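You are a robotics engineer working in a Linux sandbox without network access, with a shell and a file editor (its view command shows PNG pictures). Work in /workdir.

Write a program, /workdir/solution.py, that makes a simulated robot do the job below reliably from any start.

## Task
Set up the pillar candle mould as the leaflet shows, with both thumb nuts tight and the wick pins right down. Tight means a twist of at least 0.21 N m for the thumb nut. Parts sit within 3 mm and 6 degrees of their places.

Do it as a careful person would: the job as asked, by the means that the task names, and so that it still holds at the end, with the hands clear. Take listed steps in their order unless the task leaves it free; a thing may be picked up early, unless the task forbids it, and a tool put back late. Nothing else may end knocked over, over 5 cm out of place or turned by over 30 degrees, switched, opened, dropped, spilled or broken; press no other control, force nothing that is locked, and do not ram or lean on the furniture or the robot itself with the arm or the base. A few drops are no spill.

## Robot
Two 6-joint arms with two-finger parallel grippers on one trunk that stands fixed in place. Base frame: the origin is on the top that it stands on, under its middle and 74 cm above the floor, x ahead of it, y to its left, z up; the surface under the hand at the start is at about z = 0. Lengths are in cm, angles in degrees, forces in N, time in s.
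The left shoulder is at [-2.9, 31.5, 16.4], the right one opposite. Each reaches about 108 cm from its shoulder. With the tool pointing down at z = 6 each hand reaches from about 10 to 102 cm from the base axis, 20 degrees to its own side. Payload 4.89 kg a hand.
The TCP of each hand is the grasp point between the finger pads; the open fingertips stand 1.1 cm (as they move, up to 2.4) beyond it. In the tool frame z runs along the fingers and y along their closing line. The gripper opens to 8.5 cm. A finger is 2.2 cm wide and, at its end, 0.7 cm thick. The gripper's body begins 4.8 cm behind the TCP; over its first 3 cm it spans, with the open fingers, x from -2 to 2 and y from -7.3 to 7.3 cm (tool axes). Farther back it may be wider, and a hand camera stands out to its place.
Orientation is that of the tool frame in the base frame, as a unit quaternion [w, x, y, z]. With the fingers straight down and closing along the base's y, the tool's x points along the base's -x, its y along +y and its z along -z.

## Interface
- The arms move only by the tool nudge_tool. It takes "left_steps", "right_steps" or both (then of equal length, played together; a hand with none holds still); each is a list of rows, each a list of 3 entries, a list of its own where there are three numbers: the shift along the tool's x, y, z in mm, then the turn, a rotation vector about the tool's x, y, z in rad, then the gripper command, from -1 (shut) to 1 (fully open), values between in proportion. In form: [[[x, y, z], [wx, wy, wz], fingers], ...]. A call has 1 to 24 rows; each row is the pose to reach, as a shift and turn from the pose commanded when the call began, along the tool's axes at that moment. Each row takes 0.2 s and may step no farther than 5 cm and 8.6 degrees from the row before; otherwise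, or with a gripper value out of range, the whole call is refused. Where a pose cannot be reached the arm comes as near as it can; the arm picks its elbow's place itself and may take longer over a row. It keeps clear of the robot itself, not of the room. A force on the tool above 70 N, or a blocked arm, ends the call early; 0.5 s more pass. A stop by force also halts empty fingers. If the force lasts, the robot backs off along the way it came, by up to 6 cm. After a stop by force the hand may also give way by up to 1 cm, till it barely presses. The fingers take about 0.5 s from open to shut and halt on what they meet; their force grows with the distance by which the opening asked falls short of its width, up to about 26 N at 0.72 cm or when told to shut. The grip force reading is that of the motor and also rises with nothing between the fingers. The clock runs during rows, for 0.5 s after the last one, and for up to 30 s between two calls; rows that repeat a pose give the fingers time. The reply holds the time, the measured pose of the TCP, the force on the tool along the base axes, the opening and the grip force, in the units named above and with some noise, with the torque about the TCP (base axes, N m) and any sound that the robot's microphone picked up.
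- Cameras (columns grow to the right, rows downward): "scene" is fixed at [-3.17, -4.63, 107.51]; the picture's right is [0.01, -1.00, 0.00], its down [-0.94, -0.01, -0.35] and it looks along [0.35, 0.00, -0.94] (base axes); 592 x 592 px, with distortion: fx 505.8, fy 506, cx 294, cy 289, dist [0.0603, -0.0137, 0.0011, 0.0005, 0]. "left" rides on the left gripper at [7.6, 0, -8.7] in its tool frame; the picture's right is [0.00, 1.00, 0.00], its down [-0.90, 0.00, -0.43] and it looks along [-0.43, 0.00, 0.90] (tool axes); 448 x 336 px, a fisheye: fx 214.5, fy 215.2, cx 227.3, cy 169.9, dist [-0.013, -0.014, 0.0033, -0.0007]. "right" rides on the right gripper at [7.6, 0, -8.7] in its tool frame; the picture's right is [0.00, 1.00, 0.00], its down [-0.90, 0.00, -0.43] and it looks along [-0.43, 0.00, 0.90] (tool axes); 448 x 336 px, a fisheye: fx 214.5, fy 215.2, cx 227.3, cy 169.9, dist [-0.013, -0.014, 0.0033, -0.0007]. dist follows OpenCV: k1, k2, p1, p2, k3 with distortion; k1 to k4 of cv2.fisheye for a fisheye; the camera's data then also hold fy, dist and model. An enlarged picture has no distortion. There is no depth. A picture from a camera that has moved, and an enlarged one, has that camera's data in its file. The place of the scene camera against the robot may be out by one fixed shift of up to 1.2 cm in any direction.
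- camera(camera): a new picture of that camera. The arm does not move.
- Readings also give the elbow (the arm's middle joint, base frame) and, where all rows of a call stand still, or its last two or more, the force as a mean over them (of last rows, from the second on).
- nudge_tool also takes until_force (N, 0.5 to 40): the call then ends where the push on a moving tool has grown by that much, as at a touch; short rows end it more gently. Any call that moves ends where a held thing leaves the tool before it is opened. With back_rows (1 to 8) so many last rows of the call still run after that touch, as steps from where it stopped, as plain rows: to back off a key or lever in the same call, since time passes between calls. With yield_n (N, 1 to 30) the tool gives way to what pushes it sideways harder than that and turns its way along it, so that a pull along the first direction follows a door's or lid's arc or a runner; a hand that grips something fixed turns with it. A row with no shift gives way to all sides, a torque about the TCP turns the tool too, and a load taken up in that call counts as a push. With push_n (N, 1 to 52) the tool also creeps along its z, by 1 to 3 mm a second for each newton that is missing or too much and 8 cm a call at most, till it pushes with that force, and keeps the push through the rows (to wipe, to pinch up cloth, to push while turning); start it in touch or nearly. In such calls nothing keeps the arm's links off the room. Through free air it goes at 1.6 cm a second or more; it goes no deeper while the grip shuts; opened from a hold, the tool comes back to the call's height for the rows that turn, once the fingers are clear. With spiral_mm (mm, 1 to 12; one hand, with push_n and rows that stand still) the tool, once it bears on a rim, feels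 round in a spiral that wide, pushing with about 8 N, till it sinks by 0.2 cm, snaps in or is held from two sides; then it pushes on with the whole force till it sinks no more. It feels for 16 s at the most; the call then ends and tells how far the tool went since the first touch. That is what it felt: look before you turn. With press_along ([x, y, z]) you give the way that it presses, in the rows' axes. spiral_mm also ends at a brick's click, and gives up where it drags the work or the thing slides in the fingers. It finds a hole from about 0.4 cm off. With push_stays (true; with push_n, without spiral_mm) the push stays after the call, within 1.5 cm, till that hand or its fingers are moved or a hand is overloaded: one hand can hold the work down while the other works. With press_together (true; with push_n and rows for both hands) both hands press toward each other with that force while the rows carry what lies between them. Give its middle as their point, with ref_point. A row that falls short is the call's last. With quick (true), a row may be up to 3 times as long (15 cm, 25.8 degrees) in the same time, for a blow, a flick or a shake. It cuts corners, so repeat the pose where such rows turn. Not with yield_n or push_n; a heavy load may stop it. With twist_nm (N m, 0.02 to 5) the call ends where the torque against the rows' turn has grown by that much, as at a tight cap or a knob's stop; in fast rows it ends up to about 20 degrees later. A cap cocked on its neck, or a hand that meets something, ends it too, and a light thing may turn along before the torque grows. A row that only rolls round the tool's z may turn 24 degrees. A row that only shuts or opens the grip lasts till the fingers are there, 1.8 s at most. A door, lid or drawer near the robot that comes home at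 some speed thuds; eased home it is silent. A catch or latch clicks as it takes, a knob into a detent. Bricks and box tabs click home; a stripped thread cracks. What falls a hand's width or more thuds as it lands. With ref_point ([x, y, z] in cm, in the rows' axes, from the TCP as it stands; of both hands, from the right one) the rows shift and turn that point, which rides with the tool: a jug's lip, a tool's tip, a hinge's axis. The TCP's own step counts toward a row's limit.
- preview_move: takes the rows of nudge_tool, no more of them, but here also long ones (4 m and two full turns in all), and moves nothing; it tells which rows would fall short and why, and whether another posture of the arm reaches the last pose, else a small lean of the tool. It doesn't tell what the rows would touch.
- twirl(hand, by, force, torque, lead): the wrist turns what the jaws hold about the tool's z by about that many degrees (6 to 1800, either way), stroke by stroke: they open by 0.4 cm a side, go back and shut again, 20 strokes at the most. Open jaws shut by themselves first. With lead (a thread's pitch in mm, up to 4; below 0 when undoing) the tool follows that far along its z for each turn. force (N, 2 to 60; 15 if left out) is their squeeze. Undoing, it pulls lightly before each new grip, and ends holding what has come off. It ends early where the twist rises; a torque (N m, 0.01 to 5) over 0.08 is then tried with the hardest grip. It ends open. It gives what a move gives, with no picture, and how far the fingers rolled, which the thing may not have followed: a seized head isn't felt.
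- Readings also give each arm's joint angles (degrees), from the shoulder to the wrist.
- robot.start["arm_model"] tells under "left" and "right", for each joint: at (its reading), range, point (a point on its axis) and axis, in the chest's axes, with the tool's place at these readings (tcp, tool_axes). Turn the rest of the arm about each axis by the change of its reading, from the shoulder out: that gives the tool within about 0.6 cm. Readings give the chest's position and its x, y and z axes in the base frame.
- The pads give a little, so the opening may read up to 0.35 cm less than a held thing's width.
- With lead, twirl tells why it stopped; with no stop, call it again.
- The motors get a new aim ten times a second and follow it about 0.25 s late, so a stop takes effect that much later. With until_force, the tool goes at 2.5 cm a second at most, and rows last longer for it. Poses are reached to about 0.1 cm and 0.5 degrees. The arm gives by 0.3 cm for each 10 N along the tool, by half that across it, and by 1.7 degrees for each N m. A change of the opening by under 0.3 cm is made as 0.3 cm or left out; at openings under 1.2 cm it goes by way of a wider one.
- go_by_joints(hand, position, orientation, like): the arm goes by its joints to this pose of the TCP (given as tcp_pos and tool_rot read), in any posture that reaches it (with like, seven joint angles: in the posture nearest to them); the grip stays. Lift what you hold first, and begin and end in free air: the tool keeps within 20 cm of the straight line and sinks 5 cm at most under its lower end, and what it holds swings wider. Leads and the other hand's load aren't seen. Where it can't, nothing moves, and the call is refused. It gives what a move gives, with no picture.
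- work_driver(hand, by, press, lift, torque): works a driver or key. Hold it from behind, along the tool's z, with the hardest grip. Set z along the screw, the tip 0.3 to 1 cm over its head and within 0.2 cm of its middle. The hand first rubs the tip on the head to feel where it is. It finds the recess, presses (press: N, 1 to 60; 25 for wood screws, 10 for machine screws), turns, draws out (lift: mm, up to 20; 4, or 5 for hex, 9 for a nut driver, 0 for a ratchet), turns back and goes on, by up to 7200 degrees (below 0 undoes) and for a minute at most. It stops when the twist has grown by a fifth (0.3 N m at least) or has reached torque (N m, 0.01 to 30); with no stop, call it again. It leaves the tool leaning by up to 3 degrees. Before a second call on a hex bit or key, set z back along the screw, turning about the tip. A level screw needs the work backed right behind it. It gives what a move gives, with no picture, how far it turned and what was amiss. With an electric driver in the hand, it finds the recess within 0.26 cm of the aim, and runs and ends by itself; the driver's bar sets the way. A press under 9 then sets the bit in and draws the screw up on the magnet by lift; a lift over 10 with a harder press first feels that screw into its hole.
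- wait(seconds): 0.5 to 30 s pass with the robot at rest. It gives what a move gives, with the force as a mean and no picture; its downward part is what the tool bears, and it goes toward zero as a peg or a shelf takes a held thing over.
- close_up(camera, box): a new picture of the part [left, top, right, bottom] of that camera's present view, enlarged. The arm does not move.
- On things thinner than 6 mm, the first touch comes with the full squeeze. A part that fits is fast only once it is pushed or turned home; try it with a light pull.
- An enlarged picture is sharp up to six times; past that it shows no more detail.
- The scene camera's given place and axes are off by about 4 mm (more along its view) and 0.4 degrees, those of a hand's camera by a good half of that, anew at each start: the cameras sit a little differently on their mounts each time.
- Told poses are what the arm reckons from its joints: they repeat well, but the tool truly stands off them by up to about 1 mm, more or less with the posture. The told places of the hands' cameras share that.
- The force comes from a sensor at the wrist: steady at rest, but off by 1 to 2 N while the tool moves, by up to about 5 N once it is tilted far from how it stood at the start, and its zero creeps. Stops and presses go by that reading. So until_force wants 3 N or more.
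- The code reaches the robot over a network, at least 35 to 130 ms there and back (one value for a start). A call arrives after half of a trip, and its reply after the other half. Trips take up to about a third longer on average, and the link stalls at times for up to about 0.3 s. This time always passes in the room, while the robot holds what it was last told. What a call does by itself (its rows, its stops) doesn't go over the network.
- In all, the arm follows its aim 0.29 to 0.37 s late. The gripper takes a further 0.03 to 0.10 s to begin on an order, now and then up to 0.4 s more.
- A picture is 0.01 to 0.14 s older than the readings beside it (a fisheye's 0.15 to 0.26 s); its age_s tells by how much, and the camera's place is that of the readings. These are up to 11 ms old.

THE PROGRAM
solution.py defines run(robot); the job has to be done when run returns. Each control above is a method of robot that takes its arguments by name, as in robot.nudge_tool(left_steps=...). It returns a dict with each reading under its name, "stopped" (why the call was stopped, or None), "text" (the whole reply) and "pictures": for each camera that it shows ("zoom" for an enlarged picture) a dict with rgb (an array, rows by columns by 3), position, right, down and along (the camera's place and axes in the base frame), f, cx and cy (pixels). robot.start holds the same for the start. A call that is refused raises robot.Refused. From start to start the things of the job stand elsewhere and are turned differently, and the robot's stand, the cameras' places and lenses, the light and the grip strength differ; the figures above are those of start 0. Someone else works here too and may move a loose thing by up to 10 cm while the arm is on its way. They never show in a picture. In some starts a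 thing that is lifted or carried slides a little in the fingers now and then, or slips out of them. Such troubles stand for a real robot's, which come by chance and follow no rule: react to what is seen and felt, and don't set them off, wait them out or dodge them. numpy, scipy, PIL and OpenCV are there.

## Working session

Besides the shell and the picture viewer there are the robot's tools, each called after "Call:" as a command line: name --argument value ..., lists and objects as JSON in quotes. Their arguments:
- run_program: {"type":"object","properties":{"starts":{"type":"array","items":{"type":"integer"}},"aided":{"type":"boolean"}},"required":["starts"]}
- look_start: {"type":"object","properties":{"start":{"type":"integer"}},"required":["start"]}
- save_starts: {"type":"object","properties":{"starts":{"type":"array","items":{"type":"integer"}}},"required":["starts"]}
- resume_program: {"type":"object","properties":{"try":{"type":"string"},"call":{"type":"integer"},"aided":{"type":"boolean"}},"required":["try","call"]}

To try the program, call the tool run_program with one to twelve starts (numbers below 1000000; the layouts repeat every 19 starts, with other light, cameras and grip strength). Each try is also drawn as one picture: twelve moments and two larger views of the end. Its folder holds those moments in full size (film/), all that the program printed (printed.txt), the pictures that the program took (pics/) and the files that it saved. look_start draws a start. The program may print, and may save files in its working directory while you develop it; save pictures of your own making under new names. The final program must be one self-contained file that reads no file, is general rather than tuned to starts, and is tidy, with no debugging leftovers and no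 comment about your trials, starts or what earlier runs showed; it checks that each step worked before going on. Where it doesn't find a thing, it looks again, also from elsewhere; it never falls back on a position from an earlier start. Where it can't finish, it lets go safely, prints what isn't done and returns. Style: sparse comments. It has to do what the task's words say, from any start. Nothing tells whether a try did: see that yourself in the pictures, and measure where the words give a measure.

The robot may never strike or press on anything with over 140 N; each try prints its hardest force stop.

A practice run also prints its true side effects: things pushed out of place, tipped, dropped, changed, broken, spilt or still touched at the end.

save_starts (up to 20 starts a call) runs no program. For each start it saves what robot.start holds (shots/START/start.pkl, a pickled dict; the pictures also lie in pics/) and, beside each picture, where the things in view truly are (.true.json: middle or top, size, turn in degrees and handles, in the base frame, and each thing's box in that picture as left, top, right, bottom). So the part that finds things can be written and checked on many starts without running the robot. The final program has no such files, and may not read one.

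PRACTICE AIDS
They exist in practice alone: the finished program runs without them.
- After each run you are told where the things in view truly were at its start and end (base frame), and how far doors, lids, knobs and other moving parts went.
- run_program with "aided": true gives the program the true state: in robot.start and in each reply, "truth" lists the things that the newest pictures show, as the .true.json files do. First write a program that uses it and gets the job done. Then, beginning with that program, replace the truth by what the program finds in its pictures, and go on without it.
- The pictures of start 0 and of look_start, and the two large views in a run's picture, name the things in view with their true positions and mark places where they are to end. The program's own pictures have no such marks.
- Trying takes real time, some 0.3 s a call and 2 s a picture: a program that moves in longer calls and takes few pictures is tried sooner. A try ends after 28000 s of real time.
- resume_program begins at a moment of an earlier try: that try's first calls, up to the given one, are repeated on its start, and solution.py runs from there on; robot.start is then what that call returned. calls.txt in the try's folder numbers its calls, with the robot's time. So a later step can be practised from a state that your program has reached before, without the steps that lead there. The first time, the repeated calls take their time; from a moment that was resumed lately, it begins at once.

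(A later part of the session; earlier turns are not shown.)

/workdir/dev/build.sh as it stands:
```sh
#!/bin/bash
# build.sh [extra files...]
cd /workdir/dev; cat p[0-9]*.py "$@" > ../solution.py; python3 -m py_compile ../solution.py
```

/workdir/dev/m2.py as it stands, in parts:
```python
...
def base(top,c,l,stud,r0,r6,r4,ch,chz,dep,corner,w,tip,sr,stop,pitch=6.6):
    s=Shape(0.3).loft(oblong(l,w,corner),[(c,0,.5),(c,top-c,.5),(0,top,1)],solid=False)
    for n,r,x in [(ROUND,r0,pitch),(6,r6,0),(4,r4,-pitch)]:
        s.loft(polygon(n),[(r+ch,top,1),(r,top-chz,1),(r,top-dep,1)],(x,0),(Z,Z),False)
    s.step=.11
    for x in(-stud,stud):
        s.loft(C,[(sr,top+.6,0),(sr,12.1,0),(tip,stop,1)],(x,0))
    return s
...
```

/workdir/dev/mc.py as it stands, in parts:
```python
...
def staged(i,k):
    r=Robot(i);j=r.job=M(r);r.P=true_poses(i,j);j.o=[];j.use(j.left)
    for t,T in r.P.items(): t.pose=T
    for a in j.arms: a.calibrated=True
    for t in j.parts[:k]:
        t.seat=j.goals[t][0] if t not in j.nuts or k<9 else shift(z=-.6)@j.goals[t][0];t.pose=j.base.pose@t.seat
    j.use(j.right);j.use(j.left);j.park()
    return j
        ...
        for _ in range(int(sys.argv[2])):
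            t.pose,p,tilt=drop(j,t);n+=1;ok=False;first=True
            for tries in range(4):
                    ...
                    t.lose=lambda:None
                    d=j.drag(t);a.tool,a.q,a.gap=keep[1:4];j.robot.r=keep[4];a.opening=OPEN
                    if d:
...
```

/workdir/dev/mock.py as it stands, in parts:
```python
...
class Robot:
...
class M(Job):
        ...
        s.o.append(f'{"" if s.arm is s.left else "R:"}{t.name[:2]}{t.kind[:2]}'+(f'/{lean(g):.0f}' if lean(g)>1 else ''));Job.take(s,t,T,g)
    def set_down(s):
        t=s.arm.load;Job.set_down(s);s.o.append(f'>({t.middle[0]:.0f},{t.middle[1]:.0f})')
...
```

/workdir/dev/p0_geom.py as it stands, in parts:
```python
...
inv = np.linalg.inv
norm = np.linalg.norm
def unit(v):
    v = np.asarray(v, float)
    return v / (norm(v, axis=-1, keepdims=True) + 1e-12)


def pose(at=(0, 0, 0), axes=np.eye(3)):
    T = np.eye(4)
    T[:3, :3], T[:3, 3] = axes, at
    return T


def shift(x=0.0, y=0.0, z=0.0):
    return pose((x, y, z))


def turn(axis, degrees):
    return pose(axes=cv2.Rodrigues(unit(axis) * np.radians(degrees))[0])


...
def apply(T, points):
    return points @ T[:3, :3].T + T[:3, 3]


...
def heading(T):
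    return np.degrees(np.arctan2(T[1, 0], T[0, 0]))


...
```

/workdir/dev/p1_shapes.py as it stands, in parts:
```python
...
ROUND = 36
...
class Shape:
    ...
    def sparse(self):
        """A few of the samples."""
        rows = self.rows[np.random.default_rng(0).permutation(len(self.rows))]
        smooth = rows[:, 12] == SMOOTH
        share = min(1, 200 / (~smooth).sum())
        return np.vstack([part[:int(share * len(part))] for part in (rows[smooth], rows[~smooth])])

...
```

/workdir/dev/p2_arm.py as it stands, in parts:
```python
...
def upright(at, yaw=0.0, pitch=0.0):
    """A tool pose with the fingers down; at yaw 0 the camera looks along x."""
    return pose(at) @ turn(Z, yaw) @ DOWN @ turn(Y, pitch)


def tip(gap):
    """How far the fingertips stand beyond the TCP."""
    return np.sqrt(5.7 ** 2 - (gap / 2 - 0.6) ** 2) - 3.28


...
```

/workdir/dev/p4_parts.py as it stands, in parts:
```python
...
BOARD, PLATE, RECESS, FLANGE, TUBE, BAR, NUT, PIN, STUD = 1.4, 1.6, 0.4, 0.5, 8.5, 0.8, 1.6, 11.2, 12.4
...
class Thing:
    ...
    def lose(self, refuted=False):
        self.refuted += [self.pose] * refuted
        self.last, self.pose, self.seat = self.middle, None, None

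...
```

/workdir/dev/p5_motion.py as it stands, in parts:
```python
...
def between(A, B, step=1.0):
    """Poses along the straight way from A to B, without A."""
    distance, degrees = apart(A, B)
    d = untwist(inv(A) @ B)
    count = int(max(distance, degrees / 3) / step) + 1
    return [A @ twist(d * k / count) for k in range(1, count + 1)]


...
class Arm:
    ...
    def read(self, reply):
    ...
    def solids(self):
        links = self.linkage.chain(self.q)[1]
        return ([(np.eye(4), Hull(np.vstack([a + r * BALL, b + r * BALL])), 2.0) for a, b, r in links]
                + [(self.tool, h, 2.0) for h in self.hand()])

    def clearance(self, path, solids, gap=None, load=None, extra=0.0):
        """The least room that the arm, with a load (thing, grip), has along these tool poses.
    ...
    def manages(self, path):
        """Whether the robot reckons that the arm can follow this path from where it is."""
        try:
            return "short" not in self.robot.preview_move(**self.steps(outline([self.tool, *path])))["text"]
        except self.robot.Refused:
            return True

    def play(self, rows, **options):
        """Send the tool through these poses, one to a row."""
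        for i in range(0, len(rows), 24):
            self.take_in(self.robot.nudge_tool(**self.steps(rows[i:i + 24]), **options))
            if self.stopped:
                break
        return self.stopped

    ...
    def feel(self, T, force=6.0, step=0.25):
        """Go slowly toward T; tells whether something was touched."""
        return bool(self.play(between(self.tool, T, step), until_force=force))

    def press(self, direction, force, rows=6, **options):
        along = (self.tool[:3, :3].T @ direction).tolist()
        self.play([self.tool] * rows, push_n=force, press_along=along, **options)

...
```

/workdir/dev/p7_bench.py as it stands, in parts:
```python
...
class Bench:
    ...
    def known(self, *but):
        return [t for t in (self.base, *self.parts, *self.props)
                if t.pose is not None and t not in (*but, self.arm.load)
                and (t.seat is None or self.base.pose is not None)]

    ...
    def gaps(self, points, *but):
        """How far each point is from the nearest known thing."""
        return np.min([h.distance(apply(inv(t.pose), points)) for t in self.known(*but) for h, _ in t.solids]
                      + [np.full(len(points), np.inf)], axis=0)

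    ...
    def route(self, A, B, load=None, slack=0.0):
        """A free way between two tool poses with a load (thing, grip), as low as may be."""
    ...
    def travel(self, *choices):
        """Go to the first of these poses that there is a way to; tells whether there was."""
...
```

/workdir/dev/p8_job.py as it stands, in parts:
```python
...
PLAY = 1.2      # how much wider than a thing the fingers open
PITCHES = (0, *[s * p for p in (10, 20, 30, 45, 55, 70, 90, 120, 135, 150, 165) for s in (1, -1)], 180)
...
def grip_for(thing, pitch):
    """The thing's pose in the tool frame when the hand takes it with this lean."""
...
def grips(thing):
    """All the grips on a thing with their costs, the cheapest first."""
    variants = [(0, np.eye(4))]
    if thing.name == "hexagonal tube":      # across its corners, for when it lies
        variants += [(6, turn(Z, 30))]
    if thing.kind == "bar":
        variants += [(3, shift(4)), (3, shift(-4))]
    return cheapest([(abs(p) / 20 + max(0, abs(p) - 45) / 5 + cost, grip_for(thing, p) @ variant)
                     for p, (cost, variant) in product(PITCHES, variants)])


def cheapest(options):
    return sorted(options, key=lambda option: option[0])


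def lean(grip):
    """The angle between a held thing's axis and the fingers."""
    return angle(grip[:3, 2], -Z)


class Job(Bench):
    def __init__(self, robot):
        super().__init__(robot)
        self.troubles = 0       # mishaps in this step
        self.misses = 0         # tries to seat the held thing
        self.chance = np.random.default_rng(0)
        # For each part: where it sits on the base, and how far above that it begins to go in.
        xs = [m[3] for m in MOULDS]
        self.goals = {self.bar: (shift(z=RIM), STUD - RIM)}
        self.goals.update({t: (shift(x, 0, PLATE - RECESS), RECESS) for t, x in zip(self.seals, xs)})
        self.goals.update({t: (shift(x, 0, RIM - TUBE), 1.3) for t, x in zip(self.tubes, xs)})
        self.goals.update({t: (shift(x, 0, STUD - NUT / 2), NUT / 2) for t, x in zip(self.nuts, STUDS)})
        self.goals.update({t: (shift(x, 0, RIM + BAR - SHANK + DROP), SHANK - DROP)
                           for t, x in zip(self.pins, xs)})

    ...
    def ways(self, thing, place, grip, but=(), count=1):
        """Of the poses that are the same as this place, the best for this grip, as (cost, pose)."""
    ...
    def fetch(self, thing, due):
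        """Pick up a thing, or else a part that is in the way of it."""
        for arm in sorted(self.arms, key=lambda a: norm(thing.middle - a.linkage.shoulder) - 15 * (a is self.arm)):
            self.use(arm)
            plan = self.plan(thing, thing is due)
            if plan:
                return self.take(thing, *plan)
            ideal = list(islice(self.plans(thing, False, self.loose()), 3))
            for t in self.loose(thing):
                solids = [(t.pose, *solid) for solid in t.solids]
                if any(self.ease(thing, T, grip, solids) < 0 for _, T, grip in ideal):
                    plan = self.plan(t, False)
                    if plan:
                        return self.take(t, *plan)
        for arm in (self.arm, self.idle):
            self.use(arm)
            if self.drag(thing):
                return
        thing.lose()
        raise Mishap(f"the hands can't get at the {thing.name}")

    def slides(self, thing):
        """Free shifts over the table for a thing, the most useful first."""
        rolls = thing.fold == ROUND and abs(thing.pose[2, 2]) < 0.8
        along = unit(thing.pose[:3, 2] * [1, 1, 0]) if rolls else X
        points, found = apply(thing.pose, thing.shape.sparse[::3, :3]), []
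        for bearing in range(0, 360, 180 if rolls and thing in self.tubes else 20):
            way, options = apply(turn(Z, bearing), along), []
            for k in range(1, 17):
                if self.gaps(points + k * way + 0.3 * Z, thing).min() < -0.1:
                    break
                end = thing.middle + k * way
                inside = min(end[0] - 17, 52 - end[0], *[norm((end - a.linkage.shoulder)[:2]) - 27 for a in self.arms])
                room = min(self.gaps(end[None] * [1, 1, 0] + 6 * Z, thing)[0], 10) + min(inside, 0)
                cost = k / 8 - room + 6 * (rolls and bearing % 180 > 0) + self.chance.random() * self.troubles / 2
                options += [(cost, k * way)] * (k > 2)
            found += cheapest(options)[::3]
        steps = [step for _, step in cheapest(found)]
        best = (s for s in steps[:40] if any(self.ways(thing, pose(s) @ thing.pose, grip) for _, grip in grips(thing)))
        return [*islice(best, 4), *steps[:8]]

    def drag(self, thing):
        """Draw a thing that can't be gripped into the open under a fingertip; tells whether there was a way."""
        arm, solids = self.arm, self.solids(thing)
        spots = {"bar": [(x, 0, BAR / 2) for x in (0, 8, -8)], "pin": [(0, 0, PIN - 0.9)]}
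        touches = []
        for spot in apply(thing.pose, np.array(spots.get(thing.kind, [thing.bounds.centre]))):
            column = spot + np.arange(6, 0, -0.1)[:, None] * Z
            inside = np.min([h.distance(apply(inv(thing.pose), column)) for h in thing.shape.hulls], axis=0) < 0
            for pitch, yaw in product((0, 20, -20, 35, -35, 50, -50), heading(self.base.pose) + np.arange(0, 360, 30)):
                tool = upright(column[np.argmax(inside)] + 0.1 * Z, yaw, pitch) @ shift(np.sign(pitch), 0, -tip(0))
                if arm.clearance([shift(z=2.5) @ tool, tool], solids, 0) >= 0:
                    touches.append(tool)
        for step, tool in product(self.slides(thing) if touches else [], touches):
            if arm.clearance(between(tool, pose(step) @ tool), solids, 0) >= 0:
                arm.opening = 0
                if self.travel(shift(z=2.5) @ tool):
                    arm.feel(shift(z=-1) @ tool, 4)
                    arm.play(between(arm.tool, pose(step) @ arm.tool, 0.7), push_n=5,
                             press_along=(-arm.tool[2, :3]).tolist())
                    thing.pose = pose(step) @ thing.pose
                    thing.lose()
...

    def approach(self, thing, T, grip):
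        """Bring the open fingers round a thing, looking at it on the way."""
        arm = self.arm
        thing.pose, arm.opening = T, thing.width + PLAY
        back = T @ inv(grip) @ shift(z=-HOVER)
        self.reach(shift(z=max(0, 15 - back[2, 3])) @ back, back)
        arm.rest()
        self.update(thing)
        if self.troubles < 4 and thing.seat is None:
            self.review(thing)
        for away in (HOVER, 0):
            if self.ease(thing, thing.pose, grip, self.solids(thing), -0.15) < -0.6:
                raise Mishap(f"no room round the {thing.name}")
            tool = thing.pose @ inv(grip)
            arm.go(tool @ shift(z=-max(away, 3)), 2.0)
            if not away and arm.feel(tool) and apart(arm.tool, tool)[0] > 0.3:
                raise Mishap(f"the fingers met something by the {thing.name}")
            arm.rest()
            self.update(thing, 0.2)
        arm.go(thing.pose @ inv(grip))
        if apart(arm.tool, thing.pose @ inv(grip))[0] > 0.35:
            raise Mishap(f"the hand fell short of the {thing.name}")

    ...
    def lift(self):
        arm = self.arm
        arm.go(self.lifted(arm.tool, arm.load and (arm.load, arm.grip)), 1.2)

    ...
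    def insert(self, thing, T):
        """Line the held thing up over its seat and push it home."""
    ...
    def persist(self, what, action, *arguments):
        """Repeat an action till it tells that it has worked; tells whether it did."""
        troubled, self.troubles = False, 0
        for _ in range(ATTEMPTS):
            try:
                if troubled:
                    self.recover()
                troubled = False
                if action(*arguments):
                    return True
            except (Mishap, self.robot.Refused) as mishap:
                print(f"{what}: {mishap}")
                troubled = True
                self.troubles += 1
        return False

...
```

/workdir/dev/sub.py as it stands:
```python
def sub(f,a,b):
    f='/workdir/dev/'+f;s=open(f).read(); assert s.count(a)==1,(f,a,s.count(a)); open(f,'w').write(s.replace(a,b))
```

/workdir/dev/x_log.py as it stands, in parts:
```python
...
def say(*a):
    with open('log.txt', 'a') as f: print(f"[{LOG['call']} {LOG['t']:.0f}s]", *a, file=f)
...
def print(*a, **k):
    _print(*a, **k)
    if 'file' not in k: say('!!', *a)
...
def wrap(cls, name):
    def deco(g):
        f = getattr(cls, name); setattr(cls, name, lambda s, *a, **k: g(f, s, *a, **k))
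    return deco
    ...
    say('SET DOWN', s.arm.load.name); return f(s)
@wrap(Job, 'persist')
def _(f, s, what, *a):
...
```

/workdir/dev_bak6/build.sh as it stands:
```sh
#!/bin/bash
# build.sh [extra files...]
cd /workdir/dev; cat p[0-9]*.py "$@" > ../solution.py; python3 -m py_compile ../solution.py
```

```bash
cd /workdir/dev; cat why.py; cat > /tmp/m12.py <<'EOF'
import sys; sys.path.insert(0,'/workdir/dev')
from mock import *
from mc import staged
i=int(sys.argv[1]);j=staged(i,5);t=j.tubes[2];print(t.middle,t.pose[:3,2])
names=['table','front','rightwall','shelf','stand','pole']+[k.name for k in j.known(t) for _ in k.solids]+['idle']*40
sol=j.solids(t);a=j.arm
for c,g in grips(t):
    for S_ in t.twins:
        T=t.pose@S_;tool=T@inv(g)
        if tool[2,2]<-.45:
            way=[tool@shift(z=-k) for k in np.arange(0,5.5)]+[shift(z=3)@tool]
            bad=[(n,round(r,1)) for n,s in zip(names+['x'],sol) if (r:=a.clearance(way,[s],t.width+PLAY))<0]
            own=a.clearance(way,[],t.width+PLAY);it=a.clearance(way,[(T,h,.02) for h in t.shape.hulls],t.width+PLAY)
            print(f'lean {lean(g):.0f}',tool[:3,3],tool[:3,2],'cam',tool[:3,0],f'own {own:.1f} it {it:.1f}',bad if own>=0 else '')
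EOF
timeout 200 python3 -u /tmp/m12.py 12 2>&1 | cut -c1-220 | head -60
```

```text
from mock import *
def why(j,t,place,pitches=PITCHES):
    names=['table','wall','rwall','shelf','pole','pole2']+[k.name for k in j.known(t) for _ in k.solids]
    for p in pitches:
        g=grip_for(t,p);so=j.solids(t);res=[]
        for S_ in t.twins:
            T=place@S_;tool=T@inv(g)
            if tool[2,2]<-.45 and j.arm.linkage.joints(tool) is not None: res.append((j.ease(t,T,g,so),T))
        if not res: print('   ',p,'no ik');continue
        r,T=max(res,key=lambda x:x[0])
        own=j.ease(t,T,g,[])
        print('   ',p,len(res),round(r,1),'own',round(own,1),[(names[i] if i<len(names) else 'arm',round(e,1)) for i,s in enumerate(so) if own>=0 and (e:=float(j.ease(t,T,g,[s])))<0])
if __name__=='__main__':
  for a in sys.argv[1:]:
    i,k=map(int,a.split(':'));r=Robot(i);j=r.job=M(r);r.P=true_poses(i,j);j.o=[];j.begin()
    for t,T in r.P.items():
        if t not in j.parts or j.parts.index(t)>=k:t.pose=T
    t=j.parts[k];print(i,t.name,t.middle,'axis',t.pose[:3,2],'basket',j.props[1].middle);why(j,t,t.pose)
[47.5 49.1  2.2] [0.92 0.39 0.  ]
lean 30 [50.81 50.51  2.52] [-0.8  -0.34 -0.5 ] cam [ 0.46  0.2  -0.87] own -inf it -inf 
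lean 30 [44.19 47.69  2.52] [ 0.8   0.34 -0.5 ] cam [-0.46 -0.2  -0.87] own -inf it -inf 
lean 30 [50.81 50.51  2.52] [-0.8  -0.34 -0.5 ] cam [-0.46 -0.2   0.87] own 3.0 it 3.0 [('front', np.float64(-9.0)), ('shelf', np.float64(-9.0)), ('basket', np.float64(-14.6)), ('basket', np.float64(-11.1))]
lean 30 [44.19 47.69  2.52] [ 0.8   0.34 -0.5 ] cam [0.46 0.2  0.87] own -inf it -inf 
lean 45 [50.7  50.46  3.11] [-0.65 -0.28 -0.71] cam [ 0.65  0.28 -0.71] own -inf it -inf 
lean 45 [44.3  47.74  3.11] [ 0.65  0.28 -0.71] cam [-0.65 -0.28 -0.71] own -inf it -inf 
lean 45 [50.7  50.46  3.11] [-0.65 -0.28 -0.71] cam [-0.65 -0.28  0.71] own 3.0 it 3.0 [('front', np.float64(-9.0)), ('shelf', np.float64(-5.5)), ('basket', np.float64(-12.4)), ('basket', np.float64(-13.3))]
lean 45 [44.3  47.74  3.11] [ 0.65  0.28 -0.71] cam [0.65 0.28 0.71] own -inf it -inf 
lean 55 [50.4  50.33  3.26] [-0.53 -0.22 -0.82] cam [ 0.75  0.32 -0.57] own -inf it -inf 
lean 55 [44.6  47.87  3.26] [ 0.53  0.22 -0.82] cam [-0.75 -0.32 -0.57] own -inf it -inf 
lean 55 [50.4  50.33  3.26] [-0.53 -0.22 -0.82] cam [-0.75 -0.32  0.57] own 3.0 it 3.0 [('front', np.float64(-4.1)), ('shelf', np.float64(-1.9)), ('basket', np.float64(-10.7)), ('basket', np.float64(-12.6))]
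lean 55 [44.6  47.87  3.26] [ 0.53  0.22 -0.82] cam [0.75 0.32 0.57] own -inf it -inf 
lean 70 [49.99 50.16  3.32] [-0.31 -0.13 -0.94] cam [ 0.86  0.37 -0.34] own -inf it -inf 
lean 70 [45.01 48.04  3.32] [ 0.31  0.13 -0.94] cam [-0.86 -0.37 -0.34] own 3.0 it 3.0 [('tube board', np.float64(-6.2))]
lean 70 [49.99 50.16  3.32] [-0.31 -0.13 -0.94] cam [-0.86 -0.37  0.34] own 3.0 it 3.0 [('basket', np.float64(-8.2)), ('basket', np.float64(-9.2))]
lean 70 [45.01 48.04  3.32] [ 0.31  0.13 -0.94] cam [0.86 0.37 0.34] own -inf it -inf 
lean 90 [49.57 49.98  3.19] [ 0. -0. -1.] cam [0.92 0.39 0.  ] own -inf it -inf 
lean 90 [45.43 48.22  3.19] [ 0.  0. -1.] cam [-0.92 -0.39 -0.  ] own 3.0 it 3.0 [('tube board', np.float64(-4.1))]
lean 90 [49.57 49.98  3.19] [ 0. -0. -1.] cam [-0.92 -0.39  0.  ] own 3.0 it 3.0 [('basket', np.float64(-4.2)), ('basket', np.float64(-1.5))]
lean 90 [45.43 48.22  3.19] [ 0.  0. -1.] cam [0.92 0.39 0.  ] own -inf it -inf 
lean 120 [44.74 47.93  3.3 ] [ 0.46  0.2  -0.87] cam [-0.8  -0.34 -0.5 ] own 3.0 it 3.0 [('tube board', np.float64(-7.0))]
lean 120 [50.26 50.27  3.3 ] [-0.46 -0.2  -0.87] cam [ 0.8   0.34 -0.5 ] own -inf it -inf 
lean 120 [44.74 47.93  3.3 ] [ 0.46  0.2  -0.87] cam [0.8  0.34 0.5 ] own -inf it -inf 
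lean 120 [50.26 50.27  3.3 ] [-0.46 -0.2  -0.87] cam [-0.8  -0.34  0.5 ] own 3.0 it 3.0 [('front', np.float64(-0.4)), ('shelf', np.float64(-0.1)), ('basket', np.float64(-10.0)), ('basket', np.float64(-12.6))]
lean 135 [44.3  47.74  3.11] [ 0.65  0.28 -0.71] cam [-0.65 -0.28 -0.71] own -inf it -inf 
lean 135 [50.7  50.46  3.11] [-0.65 -0.28 -0.71] cam [ 0.65  0.28 -0.71] own -inf it -inf 
lean 135 [44.3  47.74  3.11] [ 0.65  0.28 -0.71] cam [0.65 0.28 0.71] own -inf it -inf 
lean 135 [50.7  50.46  3.11] [-0.65 -0.28 -0.71] cam [-0.65 -0.28  0.71] own 3.0 it 3.0 [('front', np.float64(-9.0)), ('shelf', np.float64(-5.5)), ('basket', np.float64(-12.4)), ('basket', np.float64(-13.3))]
lean 150 [44.19 47.69  2.52] [ 0.8   0.34 -0.5 ] cam [-0.46 -0.2  -0.87] own -inf it -inf 
lean 150 [50.81 50.51  2.52] [-0.8  -0.34 -0.5 ] cam [ 0.46  0.2  -0.87] own -inf it -inf 
lean 150 [44.19 47.69  2.52] [ 0.8   0.34 -0.5 ] cam [0.46 0.2  0.87] own -inf it -inf 
lean 150 [50.81 50.51  2.52] [-0.8  -0.34 -0.5 ] cam [-0.46 -0.2   0.87] own 3.0 it 3.0 [('front', np.float64(-9.0)), ('shelf', np.float64(-9.0)), ('basket', np.float64(-14.6)), ('basket', np.float64(-11.1))]
```

```bash
cd /workdir/dev; cat > /tmp/e1.py <<'EOF'
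import sys; sys.path.insert(0,'/workdir/dev')
from sub import sub
f='p8_job.py'
sub(f,"""    return cheapest([(abs(p) / 20 + max(0, abs(p) - 45) / 5 + cost, grip_for(thing, p) @ variant)
                     for p, (cost, variant) in product(PITCHES, variants)])
""","""    options = [(abs(p) / 20 + max(0, abs(p) - 45) / 5 + cost, grip_for(thing, p) @ variant)
               for p, (cost, variant) in product(PITCHES, variants)]
    if thing.kind == "tube":                # less deep, for when it lies against an edge
        options += [(cost + 1, shift(z=0.9) @ grip) for cost, grip in options if 60 < lean(grip) < 100]
    return cheapest(options)
""")
sub('mock.py',"""    def set_down(s):""","""    def drag(s,t):
        r=Job.drag(s,t);s.o.append(f'drag{r}')
        if r:s.robot.P[t]=pose(t.last-apply(s.robot.P[t],t.bounds.centre))@s.robot.P[t]
        return r
    def set_down(s):""")
EOF
python3 /tmp/e1.py; ./build.sh; (timeout 200 python3 -u mock.py 12 5 10 2>&1 | uniq -c | cut -c1-200 | head -20) & (SEED=2 timeout 200 python3 -u mock.py 14 2>&1 | uniq -c | cut -c1-200 | head -20); wait; python3 - <<'EOF'
from mock import *
r=Robot(0);print(r.start['arm_model']['left']['range'])
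EOF
```

```text
      1 14 cpu 19 t 584 rose/10 hese sqse rotu/70 >(24,10) rotu/45 >(24,10) rotu hetu sqtu/70 >(36,46) sqtu/45 >(36,46) sqtu R:clba R:thnu R:thnu R:wipi R:wipi R:wipi
      1 12 cpu 17 t 562 rotu/20 >(34,50) rose/10 hese sqse rotu hetu sqtu/70 >(40,50) sqtu/45 >(40,50) sqtu R:clba R:thnu R:thnu R:wipi R:wipi R:wipi
      1 5 cpu 17 t 567 rotu/45 >(42,4) rose/30 hese sqse/10 rotu hetu sqtu/70 >(36,50) sqtu/45 >(36,50) sqtu R:clba R:thnu R:thnu R:wipi R:wipi R:wipi
      1 10 cpu 17 t 594 rotu/10 >(24,16) rose/20 hese hetu >(34,20) sqse rotu hetu sqtu/70 >(30,20) sqtu/45 >(30,20) sqtu R:clba R:thnu R:thnu R:wipi R:wipi R:wipi
[[-170.0, 170.0], [-95.0, 112.0], [0.0, 0.0], [2.0, 164.0], [-66.0, 273.0], [-170.0, 170.0], [-175.0, 175.0]]
```

```bash
cd /workdir/dev; cat > /tmp/e1.py <<'EOF'
import re
f='/workdir/dev/p8_job.py';s=open(f).read()
a=s.index('    def slides(self, thing):');b=s.index('    def approach(self')
s=s[:a]+'''    def slides(self, thing):
        """Free shifts over the table for a thing: those after which it can be gripped, and others."""
        lies = abs(thing.pose[2, 2]) < 0.8
        rolls = lies and thing.fold == ROUND
        bearings = (0, 180) if lies and (thing is self.bar or thing is self.tubes[0]) else range(0, 360, 20)
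        along = unit(thing.pose[:3, 2] * [1, 1, 0]) if lies else X
        points, found = apply(thing.pose, thing.shape.sparse[::3, :3]), []
        for bearing in bearings:
            way, options = apply(turn(Z, bearing), along), []
            for k in range(1, 17):
                if self.gaps(points + k * way + 0.3 * Z, thing).min() < -0.1:
                    break
                end = thing.middle + k * way
                inside = min(end[0] - 17, 52 - end[0], *[norm((end - a.linkage.shoulder)[:2]) - 27 for a in self.arms])
                room = min(self.gaps(end[None] * [1, 1, 0] + 6 * Z, thing)[0], 10) + min(inside, 0)
                cost = k / 8 - room + 4 * (rolls and bearing % 180 > 0) + self.chance.random() * self.shoves
                options += [(cost, k * way)] * (k > 1)
            found += cheapest(options)[::3]
        steps = [step for _, step in cheapest(found)]
        best = (s for s in steps[:40] if any(self.ways(thing, pose(s) @ thing.pose, grip) for _, grip in grips(thing)))
        return list(islice(best, 5)), steps[:8]

    def strokes(self, thing, step, on_top):
        """Free paths for the shut fingertips to shift a thing, from behind it or pressing on it."""
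        arm, solids, way = self.arm, self.solids(thing), unit(step)
        itself = [(thing.pose, h, 0.02) for h in thing.shape.hulls]
        spots = {"bar": [(x, 0, BAR / 2) for x in (0, 8, -8)], "pin": [(0, 0, PIN - 0.9)]}
        yaws = (heading(self.base.pose) + np.arange(0, 360, 30) if on_top
                else np.degrees(np.arctan2(way[1], way[0])) + np.arange(0, 360, 45))
        for spot in apply(thing.pose, np.array(spots.get(thing.kind, [thing.bounds.centre]))):
            ray = spot + np.arange(0, 16, 0.05)[:, None] * (Z if on_top else -way)
            distance = thing.shape.hulls[-1].distance(apply(inv(thing.pose), ray))
            at = ray[np.argmax(distance > (0.1 if on_top else 1.7))]
            for pitch, rise, yaw in product((0, 20, -20, 35, -35, 50, -50), [0] if on_top else (-0.2, 0.3), yaws):
                tool = upright(at + rise * Z, yaw, pitch) @ shift(np.sign(pitch), 0, -tip(0))
                path = [shift(z=2.5) @ tool, tool]
                if arm.clearance(path, solids + itself * (not on_top), 0) >= 0:
                    path += between(tool, pose(step + 0.6 * way * (not on_top)) @ tool, 0.7)
                    if arm.clearance(path, solids, 0) >= 0:
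                        yield path

    def shove(self, thing):
        """Shift a thing that can't be gripped into the open; tells whether there was a way."""
        arm = self.arm
        manners = [True] if thing is self.bar and abs(thing.pose[2, 2]) < 0.8 else [False, True]
        for steps in self.slides(thing):
            for on_top, step in product(manners, steps):
                for path in islice(self.strokes(thing, step, on_top), 3):
                    arm.opening = 0
                    way = self.route(arm.tool, path[0])
                    if way and arm.manages(way + path) and self.travel(path[0]):
                        self.shoves += 1
                        if on_top:
                            arm.feel(shift(z=-1) @ path[1], 4)
                            arm.press(-Z, 7, 3)
                            arm.play(between(arm.tool, pose(step) @ arm.tool, 0.7), push_n=7,
                                     press_along=(-arm.tool[2, :3]).tolist())
                        elif not arm.feel(path[1], 4):
                            arm.feel(path[-1])
                        thing.pose = pose(step) @ thing.pose
                        thing.lose()
                        self.lift()
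                        return True
        return False

'''+s[b:]
s=s.replace("if self.drag(thing):","if self.shove(thing):")
s=s.replace("""        self.misses = 0         # tries to seat the held thing
""","""        self.misses = 0         # tries to seat the held thing
        self.shoves = 0         # tries to shift a thing into the open
""")
s=s.replace("troubled, self.troubles = False, 0","troubled, self.troubles, self.shoves = False, 0, 0")
open(f,'w').write(s)
EOF
python3 /tmp/e1.py; sed -i "s/def drag(s,t)/def shove(s,t)/; s/Job.drag/Job.shove/" mock.py; sed -i "s/j.drag(t)/j.shove(t)/" mc.py; sed -i "s/'drag'/'shove'/" x_drop.py; cat >> x_log.py <<'EOF'
EOF
python3 - <<'EOF'
import sys; sys.path.insert(0,'/workdir/dev')
from sub import sub
sub('x_drop.py',"""@wrap(Job, 'shove')
def _(f, s, thing):
    r = f(s, thing); say('!! DRAG', s.arm.side, thing.name, r, thing.last); return r""","")
sub('x_log.py',"""@wrap(Job, 'persist')""","""@wrap(Job, 'shove')
def _(f, s, thing):
    m = thing.middle; r = f(s, thing); say('!! SHOVE', s.arm.side, thing.name, r, m, thing.last); return r
@wrap(Job, 'persist')""")
EOF
./build.sh; (timeout 500 python3 -u mc.py 7,6 6 0 1 2 3 4 5 2>&1 | cut -c1-300 | tail) & (timeout 500 python3 -u mc.py 9,2 6 0 1 2 3 4 5 2>&1 | cut -c1-300|tail); wait
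```

```text
Traceback (most recent call last):
  File "/workdir/dev/mc.py", line 36, in <module>
    d=j.shove(t);a.tool,a.q,a.gap=keep[1:4];j.robot.r=keep[4];a.opening=OPEN
  File "/workdir/dev/mock.py", line 73, in shove
    if r:s.robot.P[t]=pose(t.last-apply(s.robot.P[t],t.bounds.centre))@s.robot.P[t]
                           ~~~~~~^~~~~~~~~~~~~~~~~~~~~~~~~~~~~~~~~~~~
TypeError: unsupported operand type(s) for -: 'NoneType' and 'float'
Traceback (most recent call last):
  File "/workdir/dev/mc.py", line 36, in <module>
    d=j.shove(t);a.tool,a.q,a.gap=keep[1:4];j.robot.r=keep[4];a.opening=OPEN
  File "/workdir/dev/mock.py", line 73, in shove
    if r:s.robot.P[t]=pose(t.last-apply(s.robot.P[t],t.bounds.centre))@s.robot.P[t]
                           ~~~~~~^~~~~~~~~~~~~~~~~~~~~~~~~~~~~~~~~~~~
TypeError: unsupported operand type(s) for -: 'NoneType' and 'float'
```

```bash
cd /workdir/dev; sed -i "s/d=j.shove(t)/d=Job.shove(j,t)/; s/t.pose,p,tilt=drop(j,t);/t.pose,p,tilt=drop(j,t);j.shoves=0;/" mc.py; (timeout 550 python3 -u mc.py 7,6 6 0 1 2 3 4 5 2>&1 | cut -c1-300 | tail) & (timeout 550 python3 -u mc.py 9,2 6 0 1 2 3 4 5 2>&1 | cut -c1-300|tail); wait
```

```text
   unreachable [23.89 10.7   6.38]
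   unreachable [23.89 10.7   6.38]
thumb nut 5/14/36 cpu 189 L2(-11.6,-1.9)t45d0 L3(-15.2,-0.2)t45d0 L3(-9.7,6.1)t0d0 L5(-8.5,-3.8)t45d0 L5(-2.5,3.3)t0d0
clamp bar 20/22/36 cpu 86 L0(-17.1,-7.8)t90d3 L0(-15.1,-4.1)t90d3 L0(-11.6,2.3)t90d1 L1(10.3,-2.5)t90d1 L1(13.9,6.0)t90d3 L1(-8.2,-2.8)t90d1 L1(-8.4,7.1)t90d3 L2(-10.3,3.5)t90d1 L2(13.0,-3.5)t90d1 L2(11.8,-3.8)t90d1 L2(-9.6,-1.7)t90d1 L3(-0.6,8.4)t90d3 L3(4.0,-4.4)t90d1 L3(10.5,8.2)t90d3
wick pin 4/22/36 cpu 526 L0(16.6,4.0)t87d2 L2(-10.8,8.8)t87d0 L3(-15.3,8.3)t87d0 L3(-16.8,-5.6)t87d0
square seal 0/2/36 cpu 21
```

```bash
cd /workdir; dev/build.sh x_log.py x_drop.py
```

```text
(no output)
```

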